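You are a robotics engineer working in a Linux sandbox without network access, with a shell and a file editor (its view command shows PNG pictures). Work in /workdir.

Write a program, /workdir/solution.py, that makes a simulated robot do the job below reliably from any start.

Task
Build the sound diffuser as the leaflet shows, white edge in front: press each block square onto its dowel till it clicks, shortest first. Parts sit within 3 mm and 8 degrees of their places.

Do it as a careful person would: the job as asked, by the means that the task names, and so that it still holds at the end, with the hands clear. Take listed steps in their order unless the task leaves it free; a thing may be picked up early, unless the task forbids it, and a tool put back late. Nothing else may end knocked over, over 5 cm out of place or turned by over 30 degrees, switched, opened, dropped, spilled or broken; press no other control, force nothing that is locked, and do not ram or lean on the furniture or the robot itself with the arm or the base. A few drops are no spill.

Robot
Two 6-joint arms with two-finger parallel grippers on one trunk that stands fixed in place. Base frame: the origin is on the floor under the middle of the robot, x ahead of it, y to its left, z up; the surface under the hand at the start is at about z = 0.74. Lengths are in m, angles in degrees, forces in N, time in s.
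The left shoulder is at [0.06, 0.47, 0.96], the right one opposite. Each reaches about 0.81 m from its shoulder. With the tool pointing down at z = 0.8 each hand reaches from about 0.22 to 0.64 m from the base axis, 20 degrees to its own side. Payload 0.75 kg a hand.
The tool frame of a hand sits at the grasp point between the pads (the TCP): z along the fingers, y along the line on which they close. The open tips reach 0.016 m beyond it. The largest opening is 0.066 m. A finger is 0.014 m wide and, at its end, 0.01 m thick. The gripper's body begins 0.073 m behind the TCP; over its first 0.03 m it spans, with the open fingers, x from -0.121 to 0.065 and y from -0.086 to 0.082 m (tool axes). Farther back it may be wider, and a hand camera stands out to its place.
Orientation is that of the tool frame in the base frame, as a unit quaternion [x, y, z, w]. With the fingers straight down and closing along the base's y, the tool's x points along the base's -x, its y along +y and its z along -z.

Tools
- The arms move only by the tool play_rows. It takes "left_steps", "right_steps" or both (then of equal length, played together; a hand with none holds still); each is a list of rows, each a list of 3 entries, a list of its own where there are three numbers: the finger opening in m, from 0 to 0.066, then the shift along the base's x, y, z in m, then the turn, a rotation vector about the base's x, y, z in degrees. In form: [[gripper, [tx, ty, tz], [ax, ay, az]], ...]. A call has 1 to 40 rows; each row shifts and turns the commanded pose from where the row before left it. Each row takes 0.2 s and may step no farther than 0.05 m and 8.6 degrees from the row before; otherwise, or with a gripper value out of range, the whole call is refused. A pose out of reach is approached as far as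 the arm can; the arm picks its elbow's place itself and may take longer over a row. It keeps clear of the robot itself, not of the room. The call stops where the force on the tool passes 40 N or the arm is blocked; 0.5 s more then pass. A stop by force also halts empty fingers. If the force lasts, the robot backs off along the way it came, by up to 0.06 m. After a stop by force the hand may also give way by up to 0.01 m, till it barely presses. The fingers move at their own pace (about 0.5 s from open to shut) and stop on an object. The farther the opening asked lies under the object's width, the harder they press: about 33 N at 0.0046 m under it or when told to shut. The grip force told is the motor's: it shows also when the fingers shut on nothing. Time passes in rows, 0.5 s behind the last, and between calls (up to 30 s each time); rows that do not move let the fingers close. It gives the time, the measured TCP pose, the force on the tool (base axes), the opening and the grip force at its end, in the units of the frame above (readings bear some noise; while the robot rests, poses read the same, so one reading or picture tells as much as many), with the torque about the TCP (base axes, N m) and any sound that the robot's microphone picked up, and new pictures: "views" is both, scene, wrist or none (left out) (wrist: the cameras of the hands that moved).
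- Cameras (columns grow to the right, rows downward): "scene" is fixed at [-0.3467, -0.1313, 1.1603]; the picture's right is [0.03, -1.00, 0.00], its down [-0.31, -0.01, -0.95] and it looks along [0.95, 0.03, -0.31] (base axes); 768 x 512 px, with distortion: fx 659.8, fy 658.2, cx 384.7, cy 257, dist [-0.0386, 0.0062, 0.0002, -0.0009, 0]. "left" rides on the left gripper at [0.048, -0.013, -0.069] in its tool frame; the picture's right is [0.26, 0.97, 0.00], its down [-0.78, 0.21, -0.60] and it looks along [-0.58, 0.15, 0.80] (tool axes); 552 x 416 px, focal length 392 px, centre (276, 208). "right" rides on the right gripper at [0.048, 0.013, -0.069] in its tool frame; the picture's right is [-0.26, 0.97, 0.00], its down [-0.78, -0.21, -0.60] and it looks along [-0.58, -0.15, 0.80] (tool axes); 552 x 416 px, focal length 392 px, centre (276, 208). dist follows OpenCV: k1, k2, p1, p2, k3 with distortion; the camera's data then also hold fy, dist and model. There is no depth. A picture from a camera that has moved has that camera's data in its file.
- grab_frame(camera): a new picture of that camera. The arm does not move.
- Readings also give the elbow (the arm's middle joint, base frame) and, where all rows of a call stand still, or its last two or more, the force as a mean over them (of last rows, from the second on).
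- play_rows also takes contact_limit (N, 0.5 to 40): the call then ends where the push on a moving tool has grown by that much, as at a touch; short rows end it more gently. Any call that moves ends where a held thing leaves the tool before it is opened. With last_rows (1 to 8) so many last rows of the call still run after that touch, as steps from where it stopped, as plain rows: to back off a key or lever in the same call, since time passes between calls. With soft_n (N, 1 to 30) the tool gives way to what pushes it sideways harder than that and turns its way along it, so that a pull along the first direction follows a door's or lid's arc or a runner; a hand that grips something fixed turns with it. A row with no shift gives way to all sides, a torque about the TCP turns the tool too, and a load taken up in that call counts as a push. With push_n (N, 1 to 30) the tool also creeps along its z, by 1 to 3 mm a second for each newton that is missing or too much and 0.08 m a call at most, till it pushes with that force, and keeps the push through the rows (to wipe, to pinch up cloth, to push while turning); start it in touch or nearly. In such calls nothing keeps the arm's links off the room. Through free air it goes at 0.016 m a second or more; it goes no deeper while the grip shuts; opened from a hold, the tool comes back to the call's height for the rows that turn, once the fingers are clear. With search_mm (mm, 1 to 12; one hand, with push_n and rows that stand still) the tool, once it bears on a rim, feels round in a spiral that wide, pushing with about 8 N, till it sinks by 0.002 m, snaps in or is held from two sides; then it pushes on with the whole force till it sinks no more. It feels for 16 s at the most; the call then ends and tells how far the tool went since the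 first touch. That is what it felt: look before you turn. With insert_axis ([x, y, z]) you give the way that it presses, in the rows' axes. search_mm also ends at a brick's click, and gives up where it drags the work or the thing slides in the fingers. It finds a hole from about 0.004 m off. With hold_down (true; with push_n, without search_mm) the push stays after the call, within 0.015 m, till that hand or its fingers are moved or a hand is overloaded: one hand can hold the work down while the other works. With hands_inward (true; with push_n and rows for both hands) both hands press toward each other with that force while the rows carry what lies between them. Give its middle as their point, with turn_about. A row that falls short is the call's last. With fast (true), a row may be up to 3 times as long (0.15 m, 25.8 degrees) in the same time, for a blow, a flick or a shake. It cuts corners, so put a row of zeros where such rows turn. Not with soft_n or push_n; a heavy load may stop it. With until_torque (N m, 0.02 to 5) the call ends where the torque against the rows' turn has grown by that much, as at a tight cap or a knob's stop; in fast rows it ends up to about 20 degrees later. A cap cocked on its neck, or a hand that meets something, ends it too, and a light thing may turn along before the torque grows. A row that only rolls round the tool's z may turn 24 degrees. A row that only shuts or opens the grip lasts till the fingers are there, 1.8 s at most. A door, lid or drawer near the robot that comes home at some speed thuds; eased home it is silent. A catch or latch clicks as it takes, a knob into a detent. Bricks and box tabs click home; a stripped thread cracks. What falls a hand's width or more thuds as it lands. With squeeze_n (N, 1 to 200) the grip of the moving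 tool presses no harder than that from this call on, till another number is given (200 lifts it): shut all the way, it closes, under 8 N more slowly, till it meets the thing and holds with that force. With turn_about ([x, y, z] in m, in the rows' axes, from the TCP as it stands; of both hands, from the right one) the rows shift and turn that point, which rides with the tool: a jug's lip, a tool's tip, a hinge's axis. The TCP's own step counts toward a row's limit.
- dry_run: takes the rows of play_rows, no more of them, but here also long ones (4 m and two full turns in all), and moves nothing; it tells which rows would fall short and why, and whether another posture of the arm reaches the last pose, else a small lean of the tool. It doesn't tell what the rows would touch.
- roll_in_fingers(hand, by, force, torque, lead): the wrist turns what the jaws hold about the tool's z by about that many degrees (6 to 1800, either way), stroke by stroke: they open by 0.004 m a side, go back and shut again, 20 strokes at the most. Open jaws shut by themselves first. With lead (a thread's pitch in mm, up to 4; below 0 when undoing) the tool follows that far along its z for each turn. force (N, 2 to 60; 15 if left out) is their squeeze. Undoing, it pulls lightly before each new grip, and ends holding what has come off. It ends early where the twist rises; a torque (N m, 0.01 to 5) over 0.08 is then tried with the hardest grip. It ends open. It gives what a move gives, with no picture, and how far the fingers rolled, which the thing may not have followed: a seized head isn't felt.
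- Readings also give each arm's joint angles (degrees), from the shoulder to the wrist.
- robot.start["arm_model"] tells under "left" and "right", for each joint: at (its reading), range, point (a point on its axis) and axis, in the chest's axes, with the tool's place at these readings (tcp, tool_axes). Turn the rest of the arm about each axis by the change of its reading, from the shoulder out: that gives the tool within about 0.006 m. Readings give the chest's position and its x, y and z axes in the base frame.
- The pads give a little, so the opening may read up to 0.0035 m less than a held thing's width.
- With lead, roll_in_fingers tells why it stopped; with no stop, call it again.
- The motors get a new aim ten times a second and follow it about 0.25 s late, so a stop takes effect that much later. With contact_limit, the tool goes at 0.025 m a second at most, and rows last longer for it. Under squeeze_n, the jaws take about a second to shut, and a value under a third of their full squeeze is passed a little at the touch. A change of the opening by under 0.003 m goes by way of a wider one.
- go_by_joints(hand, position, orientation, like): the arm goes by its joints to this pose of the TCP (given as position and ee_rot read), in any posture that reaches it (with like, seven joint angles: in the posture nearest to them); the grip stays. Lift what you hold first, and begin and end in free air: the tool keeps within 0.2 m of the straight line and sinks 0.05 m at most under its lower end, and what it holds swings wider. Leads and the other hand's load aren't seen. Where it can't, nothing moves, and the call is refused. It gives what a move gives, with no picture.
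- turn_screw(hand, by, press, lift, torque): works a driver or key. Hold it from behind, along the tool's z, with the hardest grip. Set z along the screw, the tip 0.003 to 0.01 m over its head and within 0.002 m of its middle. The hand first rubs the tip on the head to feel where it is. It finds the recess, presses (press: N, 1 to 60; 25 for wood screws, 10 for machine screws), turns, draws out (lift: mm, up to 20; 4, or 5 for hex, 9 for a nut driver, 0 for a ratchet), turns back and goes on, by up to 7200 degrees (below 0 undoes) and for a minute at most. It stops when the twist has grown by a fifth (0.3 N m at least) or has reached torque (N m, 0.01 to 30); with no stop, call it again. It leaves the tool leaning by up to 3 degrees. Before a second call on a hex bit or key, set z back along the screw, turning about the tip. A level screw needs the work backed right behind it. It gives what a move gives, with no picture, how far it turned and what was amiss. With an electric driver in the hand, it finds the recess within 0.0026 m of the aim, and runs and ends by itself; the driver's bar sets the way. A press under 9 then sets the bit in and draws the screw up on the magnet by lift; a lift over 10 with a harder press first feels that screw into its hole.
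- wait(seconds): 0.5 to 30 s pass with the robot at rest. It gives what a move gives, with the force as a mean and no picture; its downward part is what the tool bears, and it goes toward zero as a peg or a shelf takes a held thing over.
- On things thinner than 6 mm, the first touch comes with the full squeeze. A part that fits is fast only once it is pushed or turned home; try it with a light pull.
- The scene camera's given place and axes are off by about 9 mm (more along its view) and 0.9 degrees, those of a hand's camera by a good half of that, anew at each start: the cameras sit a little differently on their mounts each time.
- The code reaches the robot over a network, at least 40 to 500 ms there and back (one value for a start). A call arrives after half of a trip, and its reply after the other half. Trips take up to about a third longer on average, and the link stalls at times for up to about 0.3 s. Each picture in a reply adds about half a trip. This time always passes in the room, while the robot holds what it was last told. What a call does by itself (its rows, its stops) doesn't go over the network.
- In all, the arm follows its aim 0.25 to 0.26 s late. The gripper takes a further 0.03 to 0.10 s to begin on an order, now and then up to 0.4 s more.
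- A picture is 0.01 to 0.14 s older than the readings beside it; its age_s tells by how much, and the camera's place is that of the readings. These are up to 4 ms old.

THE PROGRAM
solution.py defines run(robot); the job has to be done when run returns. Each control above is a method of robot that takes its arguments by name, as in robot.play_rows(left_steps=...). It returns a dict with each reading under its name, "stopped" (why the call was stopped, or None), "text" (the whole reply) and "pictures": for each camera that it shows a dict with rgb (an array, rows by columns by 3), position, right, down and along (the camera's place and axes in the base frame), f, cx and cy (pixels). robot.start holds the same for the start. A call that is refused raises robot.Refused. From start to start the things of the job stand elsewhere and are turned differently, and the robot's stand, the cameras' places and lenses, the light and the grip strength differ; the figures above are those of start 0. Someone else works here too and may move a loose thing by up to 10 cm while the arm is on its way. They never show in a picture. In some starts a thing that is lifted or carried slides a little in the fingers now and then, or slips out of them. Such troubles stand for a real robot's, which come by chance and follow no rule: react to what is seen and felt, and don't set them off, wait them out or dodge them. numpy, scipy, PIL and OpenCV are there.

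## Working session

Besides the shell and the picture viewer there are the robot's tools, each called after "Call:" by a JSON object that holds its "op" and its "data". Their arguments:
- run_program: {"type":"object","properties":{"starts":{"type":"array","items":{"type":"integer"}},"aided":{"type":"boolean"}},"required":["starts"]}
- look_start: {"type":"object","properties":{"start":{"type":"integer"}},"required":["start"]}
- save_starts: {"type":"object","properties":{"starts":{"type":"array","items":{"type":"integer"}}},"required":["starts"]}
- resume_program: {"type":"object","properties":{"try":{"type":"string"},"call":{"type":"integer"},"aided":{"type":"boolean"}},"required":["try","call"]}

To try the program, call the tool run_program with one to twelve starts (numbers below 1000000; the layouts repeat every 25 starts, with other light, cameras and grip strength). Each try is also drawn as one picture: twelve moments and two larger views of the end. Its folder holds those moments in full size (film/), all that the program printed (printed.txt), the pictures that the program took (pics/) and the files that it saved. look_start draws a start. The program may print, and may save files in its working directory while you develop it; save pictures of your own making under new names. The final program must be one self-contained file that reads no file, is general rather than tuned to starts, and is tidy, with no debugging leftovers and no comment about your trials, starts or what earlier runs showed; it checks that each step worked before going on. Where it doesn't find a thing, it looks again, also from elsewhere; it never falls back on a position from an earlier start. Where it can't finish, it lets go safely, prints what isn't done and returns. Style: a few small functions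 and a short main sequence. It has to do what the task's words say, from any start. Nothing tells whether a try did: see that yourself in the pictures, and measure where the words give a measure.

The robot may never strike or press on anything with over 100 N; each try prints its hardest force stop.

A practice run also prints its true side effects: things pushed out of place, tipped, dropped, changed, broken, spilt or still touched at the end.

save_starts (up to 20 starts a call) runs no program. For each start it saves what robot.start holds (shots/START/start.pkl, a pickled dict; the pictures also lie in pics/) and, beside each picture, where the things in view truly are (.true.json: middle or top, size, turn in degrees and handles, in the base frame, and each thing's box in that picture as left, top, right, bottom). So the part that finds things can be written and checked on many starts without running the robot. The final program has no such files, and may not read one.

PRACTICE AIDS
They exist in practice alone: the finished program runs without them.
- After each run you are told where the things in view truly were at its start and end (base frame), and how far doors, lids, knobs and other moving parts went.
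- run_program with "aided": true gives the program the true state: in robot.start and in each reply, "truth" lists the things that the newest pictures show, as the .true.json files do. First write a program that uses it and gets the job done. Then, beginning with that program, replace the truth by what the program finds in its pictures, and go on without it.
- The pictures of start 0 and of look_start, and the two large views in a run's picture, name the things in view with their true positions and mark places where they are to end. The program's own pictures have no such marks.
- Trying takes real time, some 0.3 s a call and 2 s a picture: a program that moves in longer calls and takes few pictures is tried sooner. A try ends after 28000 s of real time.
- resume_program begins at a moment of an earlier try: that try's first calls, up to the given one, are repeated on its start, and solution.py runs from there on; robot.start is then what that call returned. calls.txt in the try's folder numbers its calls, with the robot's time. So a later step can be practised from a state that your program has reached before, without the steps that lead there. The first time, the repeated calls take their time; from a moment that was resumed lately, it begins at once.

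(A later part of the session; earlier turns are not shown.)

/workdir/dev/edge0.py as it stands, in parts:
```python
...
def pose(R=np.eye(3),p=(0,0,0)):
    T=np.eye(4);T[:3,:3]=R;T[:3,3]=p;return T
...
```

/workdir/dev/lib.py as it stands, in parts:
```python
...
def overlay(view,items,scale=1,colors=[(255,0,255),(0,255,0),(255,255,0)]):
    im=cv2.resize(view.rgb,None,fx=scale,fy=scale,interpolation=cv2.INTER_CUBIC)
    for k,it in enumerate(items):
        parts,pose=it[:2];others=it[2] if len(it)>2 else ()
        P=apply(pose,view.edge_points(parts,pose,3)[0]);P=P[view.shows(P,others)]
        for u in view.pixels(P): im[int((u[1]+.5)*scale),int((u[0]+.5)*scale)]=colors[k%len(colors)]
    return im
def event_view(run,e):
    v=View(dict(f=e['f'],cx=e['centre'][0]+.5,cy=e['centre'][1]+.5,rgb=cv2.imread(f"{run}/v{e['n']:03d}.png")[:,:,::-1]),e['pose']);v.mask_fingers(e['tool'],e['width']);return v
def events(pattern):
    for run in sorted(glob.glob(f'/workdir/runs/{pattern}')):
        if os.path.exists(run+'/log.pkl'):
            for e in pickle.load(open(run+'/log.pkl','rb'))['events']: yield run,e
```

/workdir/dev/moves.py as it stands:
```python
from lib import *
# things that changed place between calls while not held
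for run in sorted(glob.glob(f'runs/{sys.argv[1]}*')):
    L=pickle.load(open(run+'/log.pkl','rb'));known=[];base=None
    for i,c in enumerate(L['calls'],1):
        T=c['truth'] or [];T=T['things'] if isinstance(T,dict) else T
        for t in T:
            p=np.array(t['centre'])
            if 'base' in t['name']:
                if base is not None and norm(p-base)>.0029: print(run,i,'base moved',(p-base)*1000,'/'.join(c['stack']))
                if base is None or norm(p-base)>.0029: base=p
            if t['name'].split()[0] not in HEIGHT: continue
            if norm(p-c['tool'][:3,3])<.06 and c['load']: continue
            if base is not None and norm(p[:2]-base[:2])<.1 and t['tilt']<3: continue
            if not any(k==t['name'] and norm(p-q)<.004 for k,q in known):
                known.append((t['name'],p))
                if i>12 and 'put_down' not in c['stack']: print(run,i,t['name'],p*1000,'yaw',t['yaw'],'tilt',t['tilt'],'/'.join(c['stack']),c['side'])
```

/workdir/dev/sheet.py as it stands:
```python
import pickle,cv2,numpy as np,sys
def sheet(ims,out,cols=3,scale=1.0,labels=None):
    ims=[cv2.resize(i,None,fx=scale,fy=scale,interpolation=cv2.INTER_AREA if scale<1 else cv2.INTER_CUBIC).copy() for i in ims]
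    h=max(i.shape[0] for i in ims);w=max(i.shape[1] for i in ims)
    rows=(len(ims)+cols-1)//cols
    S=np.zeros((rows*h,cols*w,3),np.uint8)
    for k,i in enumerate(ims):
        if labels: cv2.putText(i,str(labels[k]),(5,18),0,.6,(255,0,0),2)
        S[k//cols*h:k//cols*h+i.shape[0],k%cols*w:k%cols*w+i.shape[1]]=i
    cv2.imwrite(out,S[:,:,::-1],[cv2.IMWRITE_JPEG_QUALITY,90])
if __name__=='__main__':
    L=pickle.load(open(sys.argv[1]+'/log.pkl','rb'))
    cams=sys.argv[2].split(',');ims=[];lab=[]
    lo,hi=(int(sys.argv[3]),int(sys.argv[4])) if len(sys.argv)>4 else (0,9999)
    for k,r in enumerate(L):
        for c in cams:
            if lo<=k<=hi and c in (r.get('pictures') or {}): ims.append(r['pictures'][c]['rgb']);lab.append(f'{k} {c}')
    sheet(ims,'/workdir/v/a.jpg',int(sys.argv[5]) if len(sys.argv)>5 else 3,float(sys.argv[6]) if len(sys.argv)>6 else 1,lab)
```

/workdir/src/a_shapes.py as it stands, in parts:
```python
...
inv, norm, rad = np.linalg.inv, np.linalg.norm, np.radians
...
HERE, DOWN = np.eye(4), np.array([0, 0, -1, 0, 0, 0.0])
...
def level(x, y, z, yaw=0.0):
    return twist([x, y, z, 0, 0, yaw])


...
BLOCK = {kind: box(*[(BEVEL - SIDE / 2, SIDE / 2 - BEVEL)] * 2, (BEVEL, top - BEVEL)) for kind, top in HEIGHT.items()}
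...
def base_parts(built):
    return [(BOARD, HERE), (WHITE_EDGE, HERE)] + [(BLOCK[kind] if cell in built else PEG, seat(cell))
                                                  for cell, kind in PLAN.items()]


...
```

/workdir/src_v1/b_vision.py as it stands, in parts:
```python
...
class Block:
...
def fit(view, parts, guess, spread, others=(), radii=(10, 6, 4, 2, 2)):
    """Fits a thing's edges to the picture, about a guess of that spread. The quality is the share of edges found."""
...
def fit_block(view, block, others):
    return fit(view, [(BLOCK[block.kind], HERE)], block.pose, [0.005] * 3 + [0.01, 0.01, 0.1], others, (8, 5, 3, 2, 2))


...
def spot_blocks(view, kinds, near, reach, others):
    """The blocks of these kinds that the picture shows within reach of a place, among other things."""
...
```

Call:
{"op": "run_program", "data": {"starts": [8,16,2,17,24,21], "aided": true}}

```text
start 8: the program ran to its end; ended at 278 s after 69 calls; force stops 0; side effects: none; picture: runs/017_start8/film.png
truly, at the start (base frame, m): diffuser base middle [0.634, -0.081, 0.761], turned -33.0 degrees; low block middle [0.375, 0.17, 0.774], turned -44.0 degrees; short block middle [0.327, 0.121, 0.761], turned -44.0 degrees; tall block middle [0.423, 0.22, 0.786], turned -44.0 degrees; short block middle [0.376, 0.073, 0.761], turned -44.0 degrees; long block middle [0.472, 0.269, 0.799], turned -44.0 degrees; low block middle [0.424, 0.122, 0.774], turned -44.0 degrees; long block middle [0.521, 0.221, 0.799], turned -44.0 degrees; short block middle [0.425, 0.024, 0.761], turned -44.0 degrees; tall block middle [0.473, 0.171, 0.786], turned -44.0 degrees; long block middle [0.57, 0.172, 0.799], turned -44.0 degrees; tall block middle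 [0.522, 0.123, 0.786], turned -44.0 degrees; tall block middle [0.571, 0.075, 0.786], turned -44.0 degrees; low block middle [0.474, 0.074, 0.774], turned -44.0 degrees; short block middle [0.475, -0.024, 0.761], turned -44.0 degrees; low block middle [0.523, 0.025, 0.774], turned -44.0 degrees
truly, at the end (base frame, m): diffuser base middle [0.634, -0.081, 0.761], turned -33.0 degrees; low block middle [0.375, 0.17, 0.774], turned -44.0 degrees; short block middle [0.327, 0.121, 0.761], turned -44.0 degrees; tall block middle [0.423, 0.22, 0.786], turned -44.0 degrees; short block middle [0.376, 0.073, 0.761], turned -44.0 degrees; long block middle [0.472, 0.269, 0.799], turned -44.0 degrees; low block middle [0.424, 0.122, 0.774], turned -44.0 degrees; long block middle [0.521, 0.221, 0.799], turned -44.0 degrees; short block middle [0.425, 0.024, 0.761], turned -44.0 degrees; tall block middle [0.473, 0.171, 0.786], turned -44.0 degrees; long block middle [0.57, 0.172, 0.799], turned -44.0 degrees; tall block middle [0.522, 0.123, 0.786], turned -44.0 degrees; tall block middle [0.571, 0.075, 0.786], turned -44.0 degrees; low block middle [0.474, 0.074, 0.774], turned -44.0 degrees; short block middle [0.475, -0.024, 0.761], turned -44.0 degrees; low block middle [0.523, 0.025, 0.774], turned -44.0 degrees
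Trouble: stopped in row 3 (right hand): the force on the tool changed by as much as was asked; the commanded pose now lies on the row's line, as far along as the tool got
Trouble: stopped in row 2 (right hand): the force on the tool changed by as much as was asked; the commanded pose now lies on the row's line, as far along as the tool got
Trouble: stopped in row 2 (right hand): the force on the tool changed by as much as was asked; the commanded pose now lies on the row's line, as far along as the tool got
Trouble: stopped in row 4 (right hand): the force on the tool changed by as much as was asked; the commanded pose now lies on the row's line, as far along as the tool got
Trouble: stopped in row 3 (right hand): the force on the tool changed by as much as was asked; the commanded pose now lies on the row's line, as far along as the tool got
Trouble: stopped in row 2 (right hand): the force on the tool changed by as much as was asked; the commanded pose now lies on the row's line, as far along as the tool got
0 of 15 blocks are built, 0 loose, checked False.

start 16: the program ran to its end; ended at 699 s after 215 calls; force stops 0; side effects: none; picture: runs/017_start16/film.png
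truly, at the start (base frame, m): diffuser base middle [0.599, -0.045, 0.761], turned -34.0 degrees; low block middle [0.345, 0.219, 0.774], turned -47.0 degrees; short block middle [0.295, 0.172, 0.761], turned -47.0 degrees; tall block middle [0.396, 0.266, 0.786], turned -47.0 degrees; short block middle [0.342, 0.121, 0.761], turned -47.0 degrees; long block middle [0.447, 0.312, 0.799], turned -47.0 degrees; low block middle [0.392, 0.168, 0.774], turned -47.0 degrees; long block middle [0.494, 0.262, 0.799], turned -47.0 degrees; short block middle [0.388, 0.071, 0.761], turned -47.0 degrees; tall block middle [0.443, 0.215, 0.786], turned -47.0 degrees; long block middle [0.54, 0.211, 0.799], turned -47.0 degrees; tall block middle [0.49, 0.164, 0.786], turned -47.0 degrees; tall block middle [0.537, 0.114, 0.786], turned -47.0 degrees; low block middle [0.439, 0.117, 0.774], turned -47.0 degrees; short block middle [0.435, 0.02, 0.761], turned -47.0 degrees; low block middle [0.486, 0.067, 0.774], turned -47.0 degrees
truly, at the end (base frame, m): diffuser base middle [0.576, -0.066, 0.761], turned -41.0 degrees; low block middle [0.345, 0.219, 0.774], turned -47.0 degrees; short block middle [0.295, 0.172, 0.761], turned -47.0 degrees; tall block middle [0.396, 0.266, 0.786], turned -47.0 degrees; short block middle [0.631, -0.034, 0.781], turned -42.0 degrees; long block middle [0.447, 0.312, 0.799], turned -47.0 degrees; low block middle [0.392, 0.168, 0.774], turned -47.0 degrees; long block middle [0.494, 0.262, 0.799], turned -47.0 degrees; short block middle [0.582, -0.151, 0.781], turned -41.0 degrees; tall block middle [0.443, 0.215, 0.786], turned -47.0 degrees; long block middle [0.54, 0.211, 0.799], turned -47.0 degrees; tall block middle [0.49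, 0.164, 0.786], turned -47.0 degrees; tall block middle [0.537, 0.114, 0.786], turned -47.0 degrees; low block middle [0.439, 0.117, 0.774], turned -47.0 degrees; short block middle [0.545, -0.011, 0.781], turned -41.0 degrees; low block middle [0.486, 0.067, 0.774], turned -47.0 degrees
Trouble: stopped in row 2 (right hand): the force on the tool changed by as much as was asked; the commanded pose now lies on the row's line, as far along as the tool got
Trouble: stopped in row 3 (right hand): the force on the tool changed by as much as was asked; the commanded pose now lies on the row's line, as far along as the tool got
Trouble: stopped in row 3 (right hand): the force on the tool changed by as much as was asked; the commanded pose now lies on the row's line, as far along as the tool got
Trouble: stopped in row 3 (right hand): the force on the tool changed by as much as was asked; the commanded pose now lies on the row's line, as far along as the tool got
Trouble: stopped in row 1 (right hand): the force on the tool changed by as much as was asked; the commanded pose now lies on the row's line, as far along as the tool got
Trouble: stopped in row 2 (right hand): the force on the tool changed by as much as was asked; the commanded pose now lies on the row's line, as far along as the tool got
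Trouble: stopped in row 3 (right hand): the force on the tool changed by as much as was asked; the commanded pose now lies on the row's line, as far along as the tool got
Trouble: stopped in row 2 (right hand): the force on the tool changed by as much as was asked; the commanded pose now lies on the row's line, as far along as the tool got
Trouble: stopped in row 2 (right hand): the force on the tool changed by as much as was asked; the commanded pose now lies on the row's line, as far along as the tool got
Trouble: stopped in row 2 (right hand): the force on the tool changed by as much as was asked; the commanded pose now lies on the row's line, as far along as the tool got
3 of 15 blocks are built, 0 loose, checked False.

start 2: the program ran to its end; ended at 407 s after 126 calls; force stops 0; side effects: none; picture: runs/017_start2/film.png
truly, at the start (base frame, m): diffuser base middle [0.573, -0.13, 0.761], turned -53.0 degrees; low block middle [0.326, 0.128, 0.774], turned -45.0 degrees; short block middle [0.277, 0.08, 0.761], turned -45.0 degrees; tall block middle [0.375, 0.177, 0.786], turned -45.0 degrees; short block middle [0.326, 0.031, 0.761], turned -45.0 degrees; long block middle [0.425, 0.225, 0.799], turned -45.0 degrees; low block middle [0.375, 0.079, 0.774], turned -45.0 degrees; long block middle [0.473, 0.176, 0.799], turned -45.0 degrees; short block middle [0.374, -0.018, 0.761], turned -45.0 degrees; tall block middle [0.424, 0.128, 0.786], turned -45.0 degrees; long block middle [0.521, 0.127, 0.799], turned -45.0 degrees; tall block middle [0.472, 0.079, 0.786], turned -45.0 degrees; tall block middle [0.521, 0.03, 0.786], turned -45.0 degrees; low block middle [0.423, 0.03, 0.774], turned -45.0 degrees; short block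 middle [0.423, -0.067, 0.761], turned -45.0 degrees; low block middle [0.472, -0.019, 0.774], turned -45.0 degrees
truly, at the end (base frame, m): diffuser base middle [0.574, -0.13, 0.761], turned -54.0 degrees; low block middle [0.326, 0.128, 0.774], turned -45.0 degrees; short block middle [0.277, 0.08, 0.761], turned -45.0 degrees; tall block middle [0.375, 0.177, 0.786], turned -45.0 degrees; short block middle [0.561, -0.214, 0.781], turned -54.0 degrees; long block middle [0.425, 0.225, 0.799], turned -45.0 degrees; low block middle [0.375, 0.079, 0.774], turned -45.0 degrees; long block middle [0.473, 0.176, 0.799], turned -45.0 degrees; short block middle [0.634, -0.11, 0.781], turned -54.0 degrees; tall block middle [0.424, 0.128, 0.786], turned -45.0 degrees; long block middle [0.521, 0.127, 0.799], turned -45.0 degrees; tall block middle [0.472, 0.079, 0.786], turned -45.0 degrees; tall block middle [0.521, 0.03, 0.786], turned -45.0 degrees; low block middle [0.423, 0.03, 0.774], turned -45.0 degrees; short block middle [0.554, -0.07, 0.781], turned -54.0 degrees; low block middle [0.472, -0.019, 0.774], turned -45.0 degrees
Trouble: stopped in row 2 (right hand): the force on the tool changed by as much as was asked; the commanded pose now lies on the row's line, as far along as the tool got
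Trouble: stopped in row 1 (right hand): the force on the tool changed by as much as was asked; the commanded pose now lies on the row's line, as far along as the tool got
Trouble: stopped in row 2 (right hand): the force on the tool changed by as much as was asked; the commanded pose now lies on the row's line, as far along as the tool got
Trouble: stopped in row 2 (right hand): the force on the tool changed by as much as was asked; the commanded pose now lies on the row's line, as far along as the tool got
Trouble: stopped in row 2 (right hand): the force on the tool changed by as much as was asked; the commanded pose now lies on the row's line, as far along as the tool got
Trouble: stopped in row 1 (right hand): the force on the tool changed by as much as was asked; the commanded pose now lies on the row's line, as far along as the tool got
3 of 15 blocks are built, 0 loose, checked False.

start 17: the program ran to its end; ended at 1319 s after 505 calls; force stops 0; side effects: none; picture: runs/017_start17/film.png
truly, at the start (base frame, m): diffuser base middle [0.622, -0.188, 0.761], turned -56.0 degrees; low block middle [0.337, 0.059, 0.774], turned -45.0 degrees; short block middle [0.288, 0.011, 0.761], turned -45.0 degrees; tall block middle [0.386, 0.108, 0.786], turned -45.0 degrees; short block middle [0.337, -0.038, 0.761], turned -45.0 degrees; long block middle [0.435, 0.157, 0.799], turned -45.0 degrees; low block middle [0.386, 0.011, 0.774], turned -45.0 degrees; long block middle [0.484, 0.108, 0.799], turned -45.0 degrees; short block middle [0.386, -0.087, 0.761], turned -45.0 degrees; tall block middle [0.435, 0.059, 0.786], turned -45.0 degrees; long block middle [0.532, 0.059, 0.799], turned -45.0 degrees; tall block middle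 [0.484, 0.011, 0.786], turned -45.0 degrees; tall block middle [0.532, -0.038, 0.786], turned -45.0 degrees; low block middle [0.435, -0.038, 0.774], turned -45.0 degrees; short block middle [0.435, -0.136, 0.761], turned -45.0 degrees; low block middle [0.484, -0.087, 0.774], turned -45.0 degrees
truly, at the end (base frame, m): diffuser base middle [0.622, -0.188, 0.761], turned -56.0 degrees; low block middle [0.706, -0.204, 0.793], turned -56.0 degrees; short block middle [0.561, -0.205, 0.781], turned -146.0 degrees; tall block middle [0.386, 0.108, 0.786], turned -45.0 degrees; short block middle [0.606, -0.271, 0.781], turned -56.0 degrees; long block middle [0.435, 0.157, 0.799], turned -45.0 degrees; low block middle [0.539, -0.172, 0.793], turned -56.0 degrees; long block middle [0.484, 0.108, 0.799], turned -45.0 degrees; short block middle [0.605, -0.127, 0.781], turned -56.0 degrees; tall block middle [0.435, 0.06, 0.786], turned -45.0 degrees; long block middle [0.533, 0.06, 0.799], turned -45.0 degrees; tall block middle [0.531, -0.052, 0.786], turned -49.0 degrees; tall block middle [0.58, -0.007, 0.786], turned -49.0 degrees; low block middle [0.617, -0.215, 0.793], turned -56.0 degrees; short block middle [0.683, -0.171, 0.781], turned -146.0 degrees; low block middle [0.661, -0.137, 0.793], turned -56.0 degrees
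Trouble: stopped in row 2 (right hand): the force on the tool changed by as much as was asked; the commanded pose now lies on the row's line, as far along as the tool got
Trouble: stopped in row 3 (right hand): the force on the tool changed by as much as was asked; the commanded pose now lies on the row's line, as far along as the tool got
Trouble: stopped in row 2 (right hand): the force on the tool changed by as much as was asked; the commanded pose now lies on the row's line, as far along as the tool got
Trouble: stopped in row 3 (right hand): the force on the tool changed by as much as was asked; the commanded pose now lies on the row's line, as far along as the tool got
Trouble: stopped in row 3 (right hand): the force on the tool changed by as much as was asked; the commanded pose now lies on the row's line, as far along as the tool got
Trouble: stopped in row 2 (right hand): the force on the tool changed by as much as was asked; the commanded pose now lies on the row's line, as far along as the tool got
Trouble: stopped in row 1 (right hand): the force on the tool changed by as much as was asked; the commanded pose now lies on the row's line, as far along as the tool got
Trouble: stopped in row 1 (right hand): the force on the tool changed by as much as was asked; the commanded pose now lies on the row's line, as far along as the tool got
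Trouble: stopped in row 2 (right hand): the force on the tool changed by as much as was asked; the commanded pose now lies on the row's line, as far along as the tool got
Trouble: stopped in row 3 (right hand): the force on the tool changed by as much as was asked; the commanded pose now lies on the row's line, as far along as the tool got
Trouble: stopped in row 3 (right hand): the force on the tool changed by as much as was asked; the commanded pose now lies on the row's line, as far along as the tool got
Trouble: stopped in row 3 (right hand): the force on the tool changed by as much as was asked; the commanded pose now lies on the row's line, as far along as the tool got
Trouble: stopped in row 3 (right hand): the force on the tool changed by as much as was asked; the commanded pose now lies on the row's line, as far along as the tool got
Trouble: stopped in row 2 (right hand): the force on the tool changed by as much as was asked; the commanded pose now lies on the row's line, as far along as the tool got
8 of 15 blocks are built, 0 loose, checked False.

start 24: the program ran to its end; ended at 452 s after 141 calls; force stops 0; side effects: none; picture: runs/017_start24/film.png
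truly, at the start (base frame, m): diffuser base middle [0.568, -0.082, 0.761], turned -39.0 degrees; low block middle [0.337, 0.201, 0.774], turned -45.0 degrees; short block middle [0.288, 0.152, 0.761], turned -45.0 degrees; tall block middle [0.386, 0.25, 0.786], turned -45.0 degrees; long block middle [0.435, 0.298, 0.799], turned -45.0 degrees; low block middle [0.386, 0.152, 0.774], turned -45.0 degrees; long block middle [0.484, 0.25, 0.799], turned -45.0 degrees; short block middle [0.386, 0.054, 0.761], turned -45.0 degrees; tall block middle [0.435, 0.201, 0.786], turned -45.0 degrees; long block middle [0.532, 0.201, 0.799], turned -45.0 degrees; tall block middle [0.484, 0.152, 0.786], turned -45.0 degrees; tall block middle [0.532, 0.103, 0.786], turned -45.0 degrees; low block middle [0.435, 0.103, 0.774], turned -45.0 degrees; short block middle [0.435, 0.006, 0.761], turned -45.0 degrees; low block middle [0.484, 0.054, 0.774], turned -45.0 degrees; block board middle [0.435, 0.152, 0.744], turned -45.0 degrees
truly, at the end (base frame, m): diffuser base middle [0.568, -0.082, 0.761], turned -39.0 degrees; low block middle [0.337, 0.201, 0.774], turned -45.0 degrees; short block middle [0.288, 0.152, 0.761], turned -45.0 degrees; tall block middle [0.389, 0.219, 0.786], turned -50.0 degrees; short block middle [0.337, 0.103, 0.761], turned -45.0 degrees; long block middle [0.435, 0.298, 0.799], turned -45.0 degrees; low block middle [0.386, 0.152, 0.774], turned -45.0 degrees; long block middle [0.484, 0.25, 0.799], turned -45.0 degrees; short block middle [0.622, -0.048, 0.781], turned -39.0 degrees; tall block middle [0.435, 0.201, 0.786], turned -45.0 degrees; long block middle [0.532, 0.201, 0.799], turned -45.0 degrees; tall block middle [0.484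, 0.152, 0.786], turned -45.0 degrees; tall block middle [0.532, 0.103, 0.786], turned -45.0 degrees; low block middle [0.435, 0.103, 0.774], turned -45.0 degrees; short block middle [0.534, -0.029, 0.781], turned -39.0 degrees; low block middle [0.484, 0.054, 0.774], turned -45.0 degrees
Trouble: stopped in row 3 (right hand): the force on the tool changed by as much as was asked; the commanded pose now lies on the row's line, as far along as the tool got
Trouble: stopped in row 2 (right hand): the force on the tool changed by as much as was asked; the commanded pose now lies on the row's line, as far along as the tool got
Trouble: stopped in row 2 (right hand): the force on the tool changed by as much as was asked; the commanded pose now lies on the row's line, as far along as the tool got
Trouble: stopped in row 3 (right hand): the force on the tool changed by as much as was asked; the commanded pose now lies on the row's line, as far along as the tool got
Trouble: stopped in row 2 (right hand): the force on the tool changed by as much as was asked; the commanded pose now lies on the row's line, as far along as the tool got
Trouble: stopped in row 4 (right hand): the force on the tool changed by as much as was asked; the commanded pose now lies on the row's line, as far along as the tool got
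2 of 15 blocks are built, 0 loose, checked False.

start 21: the program ran to its end; ended at 383 s after 76 calls; force stops 0; side effects: none; picture: runs/017_start21/film.png
truly, at the start (base frame, m): diffuser base middle [0.593, -0.046, 0.761], turned -50.0 degrees; low block middle [0.373, 0.236, 0.774], turned -45.0 degrees; short block middle [0.324, 0.187, 0.761], turned -45.0 degrees; tall block middle [0.421, 0.285, 0.786], turned -45.0 degrees; short block middle [0.373, 0.139, 0.761], turned -45.0 degrees; long block middle [0.47, 0.334, 0.799], turned -45.0 degrees; low block middle [0.421, 0.187, 0.774], turned -45.0 degrees; long block middle [0.519, 0.285, 0.799], turned -45.0 degrees; short block middle [0.402, 0.081, 0.761], turned 43.0 degrees; tall block middle [0.47, 0.236, 0.786], turned -45.0 degrees; long block middle [0.568, 0.236, 0.799], turned -45.0 degrees; tall block middle [0.519, 0.187, 0.786], turned -45.0 degrees; tall block middle [0.568, 0.139, 0.786], turned -45.0 degrees; low block middle [0.47, 0.139, 0.774], turned -45.0 degrees; short block middle [0.47, 0.041, 0.761], turned -45.0 degrees; low block middle [0.519, 0.09, 0.774], turned -45.0 degrees
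truly, at the end (base frame, m): diffuser base middle [0.649, 0.006, 0.761], turned -37.0 degrees; low block middle [0.373, 0.236, 0.774], turned -45.0 degrees; short block middle [0.324, 0.187, 0.761], turned -45.0 degrees; tall block middle [0.421, 0.285, 0.786], turned -45.0 degrees; short block middle [0.373, 0.139, 0.761], turned -45.0 degrees; long block middle [0.47, 0.334, 0.799], turned -45.0 degrees; low block middle [0.421, 0.187, 0.774], turned -45.0 degrees; long block middle [0.519, 0.285, 0.799], turned -45.0 degrees; short block middle [0.402, 0.081, 0.761], turned 43.0 degrees; tall block middle [0.47, 0.236, 0.786], turned -45.0 degrees; long block middle [0.568, 0.236, 0.799], turned -45.0 degrees; tall block middle [0.519, 0.187, 0.786], turned -45.0 degrees; tall block middle [0.568, 0.139, 0.786], turned -45.0 degrees; low block middle [0.47, 0.139, 0.774], turned -45.0 degrees; short block middle [0.47, 0.041, 0.761], turned -45.0 degrees; low block middle [0.519, 0.09, 0.774], turned -45.0 degrees
Trouble: stopped in row 4 (right hand): the force on the tool changed by as much as was asked; the commanded pose now lies on the row's line, as far along as the tool got
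Trouble: stopped in row 3 (right hand): the force on the tool changed by as much as was asked; the commanded pose now lies on the row's line, as far along as the tool got
Trouble: stopped in row 3 (right hand): the force on the tool changed by as much as was asked; the commanded pose now lies on the row's line, as far along as the tool got
Trouble: stopped in row 3 (right hand): the force on the tool changed by as much as was asked; the commanded pose now lies on the row's line, as far along as the tool got
Trouble: stopped in row 2 (right hand): the force on the tool changed by as much as was asked; the commanded pose now lies on the row's line, as far along as the tool got
Trouble: stopped in row 2 (right hand): the force on the tool changed by as much as was asked; the commanded pose now lies on the row's line, as far along as the tool got
0 of 15 blocks are built, 0 loose, checked False.
```

```bash
cd /workdir; python - <<'E'
import sys; sys.path.insert(0,'dev')
from lib import *
np.set_printoptions(precision=1)
n=0
for run in sorted(glob.glob('runs/017_*')):
    C=pickle.load(open(run+'/log.pkl','rb'))['calls']
    for i,c in enumerate(C):
        if 'contact_limit' in c['o'] and c['text'] and n<24:
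            n+=1;print(run[8:],i+1,c['stack'][-1],'F0',np.array(C[i-1]['force']),'F1',np.array(c['force']),'moved',(c['tool'][:3,3]-C[i-1]['tool'][:3,3])*1000,'row1',c['steps'][0,:3]*1000,np.degrees(c['steps'][0,3:]),'sum',c['steps'].sum(0)[:3]*1000)
E
python dev/moves.py 017; grep -v "fit q" runs/017_start21/log.txt | cut -c1-150 | head -70
```

```text
_start16 24 close_on F0 [3.  0.9 2.2] F1 [-1.2 -0.4 -0.9] moved [ -0.5  -2.  -11.1] row1 [2.9 1.7 4.2] [ 0.4 -0.6 -0.2] sum [ 4.7  1.3 -4.3]
_start16 34 close_on F0 [2.3 1.1 2.6] F1 [ 7.6  4.8 -2. ] moved [ 0.3  0.3 -6.8] row1 [2.7 1.6 4.3] [ 0.4 -0.6  0. ] sum [ 5.8  2.2 -8.8]
_start16 111 close_on F0 [0.9 2.4 1.2] F1 [-1.8 -4.2 -0.7] moved [-3.1 -3.4 -7.8] row1 [-3.9  2.4 -0. ] [-0.  -0.   0.5] sum [ -4.9   1.9 -15.4]
_start16 125 close_on F0 [2.6 2.4 2.2] F1 [ 1.5  2.5 -0.5] moved [-1.5 -0.4 -7. ] row1 [1.8 3.1 4.2] [ 0.6 -0.3 -0. ] sum [  1.2   5.8 -10.3]
_start16 155 sight_base F0 [3.8 4.8 0.8] F1 [ 5.8  6.  -1.9] moved [-1.2 -1.2 -7.7] row1 [ 3.2 -2.9 12.6] [ 0.7 -0.5 -0.4] sum [  4.1  -4.2 -17. ]
_start16 167 close_on F0 [1.2 3.  2.5] F1 [0.9 3.  0.4] moved [ 0.5  0.  -1.6] row1 [1.  3.1 4.7] [ 0.7 -0.2  0. ] sum [ 2.3  5.4 -7.5]
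_start16 174 sight_base F0 [-6.  -5.9  1.3] F1 [ 5.7  5.8 -0.5] moved [  2.9   1.2 -30. ] row1 [-1.9 -1.8 -3.7] [-0.5  0.5 -0. ] sum [  5.1   2.5 -35. ]
_start16 186 close_on F0 [0.9 3.2 2.4] F1 [ 2.8  8.7 -0.5] moved [-0.1 -1.  -5.3] row1 [-3.8  4.9  4.7] [ 0.7 -0.2  0.4] sum [ -3.9   5.8 -14.8]
_start16 199 close_on F0 [-0.6 -0.6  1.7] F1 [ 0.4 -0.4  0.1] moved [ 0.3 -1.  -3.5] row1 [1.  3.1 4.7] [ 0.7 -0.2 -0. ] sum [ 2.5  5.7 -9.7]
_start16 212 close_on F0 [0.5 0.5 1.2] F1 [ 3.4 10.  -1. ] moved [-0.6 -1.3 -5.4] row1 [-3.8  4.8  4.6] [ 0.6 -0.2  0.4] sum [-3.5  7.9 -6. ]
_start17 30 close_on F0 [-5.6 -5.4  4.3] F1 [-1.7 -2.1  1.3] moved [ 0.3 -0.2 -0.3] row1 [ 0.2 -5.1 -3.1] [-0.5  0.5 -0.4] sum [  0.   -6.9 -12.8]
_start17 49 press_home F0 [-13.7  -5.5  -0.8] F1 [-8.1 -3.3 -0.6] moved [ -1.   -1.6 -43.8] row1 [  1.4  -0.8 -17.6] [ 1.2 -0.9 -0.3] sum [  2.8  -1.7 -35.2]
_start17 75 close_on F0 [1.2 1.6 1.4] F1 [ 2.1  9.7 -0.1] moved [-0.2 -0.9 -6. ] row1 [0.7 2.8 2.9] [ 0.7 -0.2 -0. ] sum [  0.7   3.  -33.3]
_start17 86 sight_block F0 [0.9 1.3 1.7] F1 [ 2.7 11.3 -1.3] moved [ -2.   -1.4 -44.8] row1 [-0.2  0.  -0.1] [ 0.   0.1 -0. ] sum [ -0.9   0.7 -56.9]
_start17 101 close_on F0 [-0.1  1.1  1.9] F1 [-0.4 -0.9 -1.5] moved [  0.8  -2.7 -15.8] row1 [4.7 1.3 2.9] [ 0.7 -0.2 -0.4] sum [  6.2   1.  -13.3]
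_start17 178 sight_base F0 [-10.2  -6.4  -0.9] F1 [-8.  -5.9 -1.1] moved [ 0.2 -1.   0.4] row1 [ 2.4 -3.5 12.6] [ 0.6 -0.7 -0.4] sum [  2.9  -1.9 -10.7]
_start17 186 sight_base F0 [-1.6 -0.6  1.5] F1 [-9.4 -6.3 -1.1] moved [-1.6 -1.6  0.2] row1 [-0.   0.2 12.5] [ 0.5 -0.7 -0. ] sum [ 2.8  1.1 -6.1]
_start17 277 press_home F0 [1.6 1.2 1.5] F1 [5.2 3.6 2. ] moved [-0.4 -0.   0. ] row1 [-0.3  4.7 17. ] [ 0.5 -1.5  0.4] sum [ -2.6   5.8 -18.2]
_start17 357 press_home F0 [-3.5 -1.   1.4] F1 [-6.5 -3.9 -1.2] moved [-2.1 -0.4 -4.4] row1 [-1.8  5.  19. ] [ 0.8 -1.4  0.4] sum [-5.5  4.7  8.4]
_start17 382 press_home F0 [-8.1 -5.2 -0.6] F1 [-9.7 -6.  -1.3] moved [-2.3  4.5  4.1] row1 [-1.7  5.  18.9] [ 0.8 -1.4  0.4] sum [-4.6  6.1 12.2]
_start17 409 press_home F0 [1.3 0.8 1.7] F1 [-9.6 -5.3 -1.8] moved [-4.5  3.3 -3.6] row1 [-1.9  4.9 18.9] [ 0.8 -1.4  0.4] sum [-6.   5.2  8.1]
_start17 439 press_home F0 [2.4 1.4 1.4] F1 [-9.2 -4.2 -1.4] moved [-2.1 -1.  -2.1] row1 [ 1.   0.6 18.9] [ 0.8 -1.4  0. ] sum [-1.5 -0.1 11. ]
_start17 466 press_home F0 [-3.7 -1.3  0.8] F1 [-5.9 -2.6 -2.4] moved [ 0.   0.2 -3. ] row1 [ 0.9  0.5 18.9] [ 0.8 -1.4 -0. ] sum [-0.2  0.5  9.8]
_start17 492 press_home F0 [-3.8 -2.2  0.1] F1 [-7.9 -4.2 -1.6] moved [-2.7 -1.  -4.8] row1 [ 0.9  0.5 18.9] [ 0.8 -1.4 -0. ] sum [-2.3  0.1  9.4]
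runs/017_start16 48 base moved [-23. -21.   0.] draw_base
runs/017_start17 118 low block [481. -89. 777.] yaw -45.0 tilt 9 pick/close_on right
runs/017_start21 21 base moved [56. 52.  0.] draw_base
runs/017_start24 16 tall block [389. 219. 786.] yaw -50.0 tilt 0 calibrate left
[0 t=0]  find_base 
[0 t=0]    picture 1 right
[0 t=0]  calibrate right
[2 t=9]    picture 2 right
[3 t=12]    picture 3 right
[4 t=17]    picture 4 right
[5 t=21]    picture 5 right
[6 t=24]    picture 6 right
[7 t=28]    picture 7 right
[7 t=28]   -> (601.3 -62.9 740.3 y-51.7 t0.0) errors [ 0.   0.1 -0.2 -4.3  0.5  0.1] true-est [-8.3 16.9 -0.3] yaw 1.7 tilt 0
[7 t=28]  survey 
[8 t=32]    picture 8 right
[9 t=41]    picture 9 right
[9 t=41]    find_tray 
[9 t=41]   -> missing {} tray (485.4 175.2 740.0 y-45.8 t0.0)
        short(414 69 749) tall(486 223 749) low(483 125 749) short(481 27 749) tall(582 124 749) tall(535 175 749) low(531 75 749) long(488 322 749) l
[9 t=41]  calibrate left
[11 t=54]    picture 10 left
[12 t=58]    picture 11 left
[13 t=63]    picture 12 left
[14 t=67]    picture 13 left
[15 t=70]    picture 14 left
[16 t=74]    picture 15 left
[16 t=74]   -> (474.8 181.0 739.7 y-45.5 t0.0) errors [-0.5  0.3 -0.6  3.4 -0.8 -3.4]
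[16 t=74]  draw_base 
[16 t=74]    sight_base 
[19 t=85]      picture 16 right
[19 t=85]     -> (601.5 -62.7 739.5 y-51.7 t0.0) true-est [-8.5 16.7  0.5] yaw 1.7 tilt 0
[21 t=92]    HEARD None STOPPED stopped in row 4 (right hand): the force on the tool changed by as much as was asked; the commanded pose now lies on t
[21 t=92]    MISHAP stopped in row 4 (right hand): the force on the tool changed by as much as was asked; the commanded pose now lies on the row's lin
[21 t=92]  let_go 
[23 t=95]  survey 
[24 t=99]    picture 17 right
[25 t=106]    picture 18 right
[26 t=113]    picture 19 right
[27 t=118]    picture 20 right
[28 t=124]    picture 21 right
[29 t=132]    picture 22 right
[30 t=140]    picture 23 right
[31 t=149]    picture 24 right
[31 t=149]   -> missing {'long': 1} tray (485.4 175.2 740.0 y-45.8 t0.0)
        short(414 69 749) tall(486 223 749) long(584 222 749) low(531 75 749) long(536 271 749) low(483 125 749) tall(534 174 749) tall(582 124 749) s
[31 t=149]  draw_base 
[31 t=149]    sight_base 
[33 t=161]      picture 25 right
[33 t=161]     -> (657.3 -12.5 740.9 y-37.9 t0.3) true-est [-8.4 18.5 -0.9] yaw 0.9 tilt 0
[35 t=169]    close_on 
[36 t=170]      HEARD None STOPPED stopped in row 3 (right hand): the force on the tool changed by as much as was asked; the commanded pose now lies o
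[36 t=170]      MISHAP stopped in row 3 (right hand): the force on the tool changed by as much as was asked; the commanded pose now lies on the row's 
[36 t=170]  let_go 
[38 t=174]  survey 
[39 t=177]    picture 26 right
[40 t=186]    picture 27 right
[41 t=193]    picture 28 right
[42 t=199]    picture 29 right
[43 t=206]    picture 30 right
[44 t=215]    picture 31 right
[45 t=224]    picture 32 right
[46 t=235]    picture 33 right
[46 t=235]   -> missing {'long': 1} tray (485.4 175.2 740.0 y-45.8 t0.0)
        short(414 69 749) tall(486 223 749) long(584 222 749) low(483 125 749) low(531 75 749) long(535 271 749) tall(582 124 749) tall(534 174 749) s
[46 t=235]  draw_base 
[46 t=235]    sight_base 
[48 t=246]      HEARD None STOPPED stopped in row 3 (right hand): the force on the tool changed by as much as was asked; the commanded pose now lies o
[48 t=246]      MISHAP stopped in row 3 (right hand): the force on the tool changed by as much as was asked; the commanded pose now lies on the row's 
[48 t=246]  let_go 
[50 t=250]  survey 
[51 t=253]    picture 34 right
[52 t=261]    picture 35 right
[53 t=268]    picture 36 right
```

```bash
cd /workdir && python - <<'E'
import sys; sys.path.insert(0,'dev')
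from lib import *
ims=[]
for run,e in events('017_start21'):
    if e['n'] in (8,9,17,18,19,21):
        v=event_view(run,e);ims.append(overlay(v,[([(BLOCK['long'],HERE)],level(.487,.322,.749,rad(-45)))]))
        print(e['n'],e['pose'][:3,3],[ (b.kind,np.round(b.pose[:3,3]*1000)) for b in spot_blocks(v,['long'],np.array([.487,.322,.749]),.02,[])], fit_block(v,Block('long',level(.487,.322,.749,rad(-45))),[]).quality)
cv2.imwrite('v/a.jpg',np.vstack([np.hstack(ims[:3]),np.hstack(ims[3:])])[:,:,::-1])
E
cat > dev/t_hover.py <<'E'
from lib import *
R=[]
for run,e in events('016_*'):
    if e['stack'][-2:]!=['press_home','sight_load']: continue
    v=event_view(run,e);others=[(BLOCK[k],p) for k,p in e['blocks']]+[(BLOCK[e['load']],e['tool']@e['held'])]
    parts=base_parts(e['built']);row=[np.degrees(np.arccos(-e['tool'][2,2])),len(e['built'])]
    for d in (HERE,level(.03,.02,0,.1),level(-.04,.0,0,0.03),level(0.015,-.01,0,0.03)):
        f=fit(v,parts,e['base']@d,[0.004]*3+[0.01,0.01,0.03],others);row+=[f.quality,f.count]
        if d is HERE: row+=[norm(f.pose[:3,3]-e['base'][:3,3])*1000]
    R.append(row)
R=np.array(R);print(R[np.argsort(R[:,2])][:12]);print(np.percentile(R,[0,5,50,95,100],axis=0))
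E
python dev/t_hover.py
```

```text
8 [ 0.34 -0.04  1.03] [('long', array([488., 322., 750.]))] 0.81109184
9 [ 0.27 -0.01  1.03] [] 0.7044551
17 [ 0.34 -0.04  1.03] [] 0.80998427
18 [ 0.27 -0.01  1.02] [] 0.6916615
19 [ 0.32 -0.04  1.03] [] 0.7389726
21 [0.24 0.   1.02] [] 0.64673555
[[ 40.31  12.     0.     0.     0.     0.     0.     0.     0.     0.     0.  ]
 [ 44.31  13.     0.     0.     0.     0.     0.     0.     0.     0.     0.  ]
 [ 43.96  13.     0.     0.     0.     0.     0.     0.     0.     0.     0.  ]
 [ 39.8   12.     0.     0.     0.     0.     0.     0.     0.     0.     0.  ]
 [ 31.52  13.     0.     0.     0.     0.11 100.     0.     0.     0.     0.  ]
 [ 35.99  12.     0.     0.     0.     0.23  83.     0.     0.     0.     0.  ]
 [ 39.7    8.     0.     0.     0.     0.26  85.     0.13  34.     0.     0.  ]
 [ 47.99   4.     0.     0.     0.     0.14  46.     0.     0.     0.     0.  ]
 [ 35.84   8.     0.     0.     0.     0.37  84.     0.19  49.     0.     0.  ]
 [ 36.25   8.     0.     0.     0.     0.02  76.     0.01  19.     0.     0.  ]
 [ 32.31   9.     0.     0.     0.     0.28 112.     0.     0.     0.     0.  ]
 [ 31.79  12.     0.     0.     0.     0.34  94.     0.     0.     0.     0.  ]]
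[[  8.08   0.     0.     0.     0.     0.     0.     0.     0.     0.     0.  ]
 [ 14.97   0.     0.     0.     0.     0.01  55.     0.     0.     0.     0.  ]
 [ 23.65   6.     0.89 206.     0.67   0.12 283.     0.26 161.     0.12 234.  ]
 [ 40.25  13.5    0.97 440.     1.78   0.35 588.5    0.66 409.5    0.23 424.  ]
 [ 47.99  14.     1.   503.     2.53   0.55 696.     0.74 560.     0.37 476.  ]]
```

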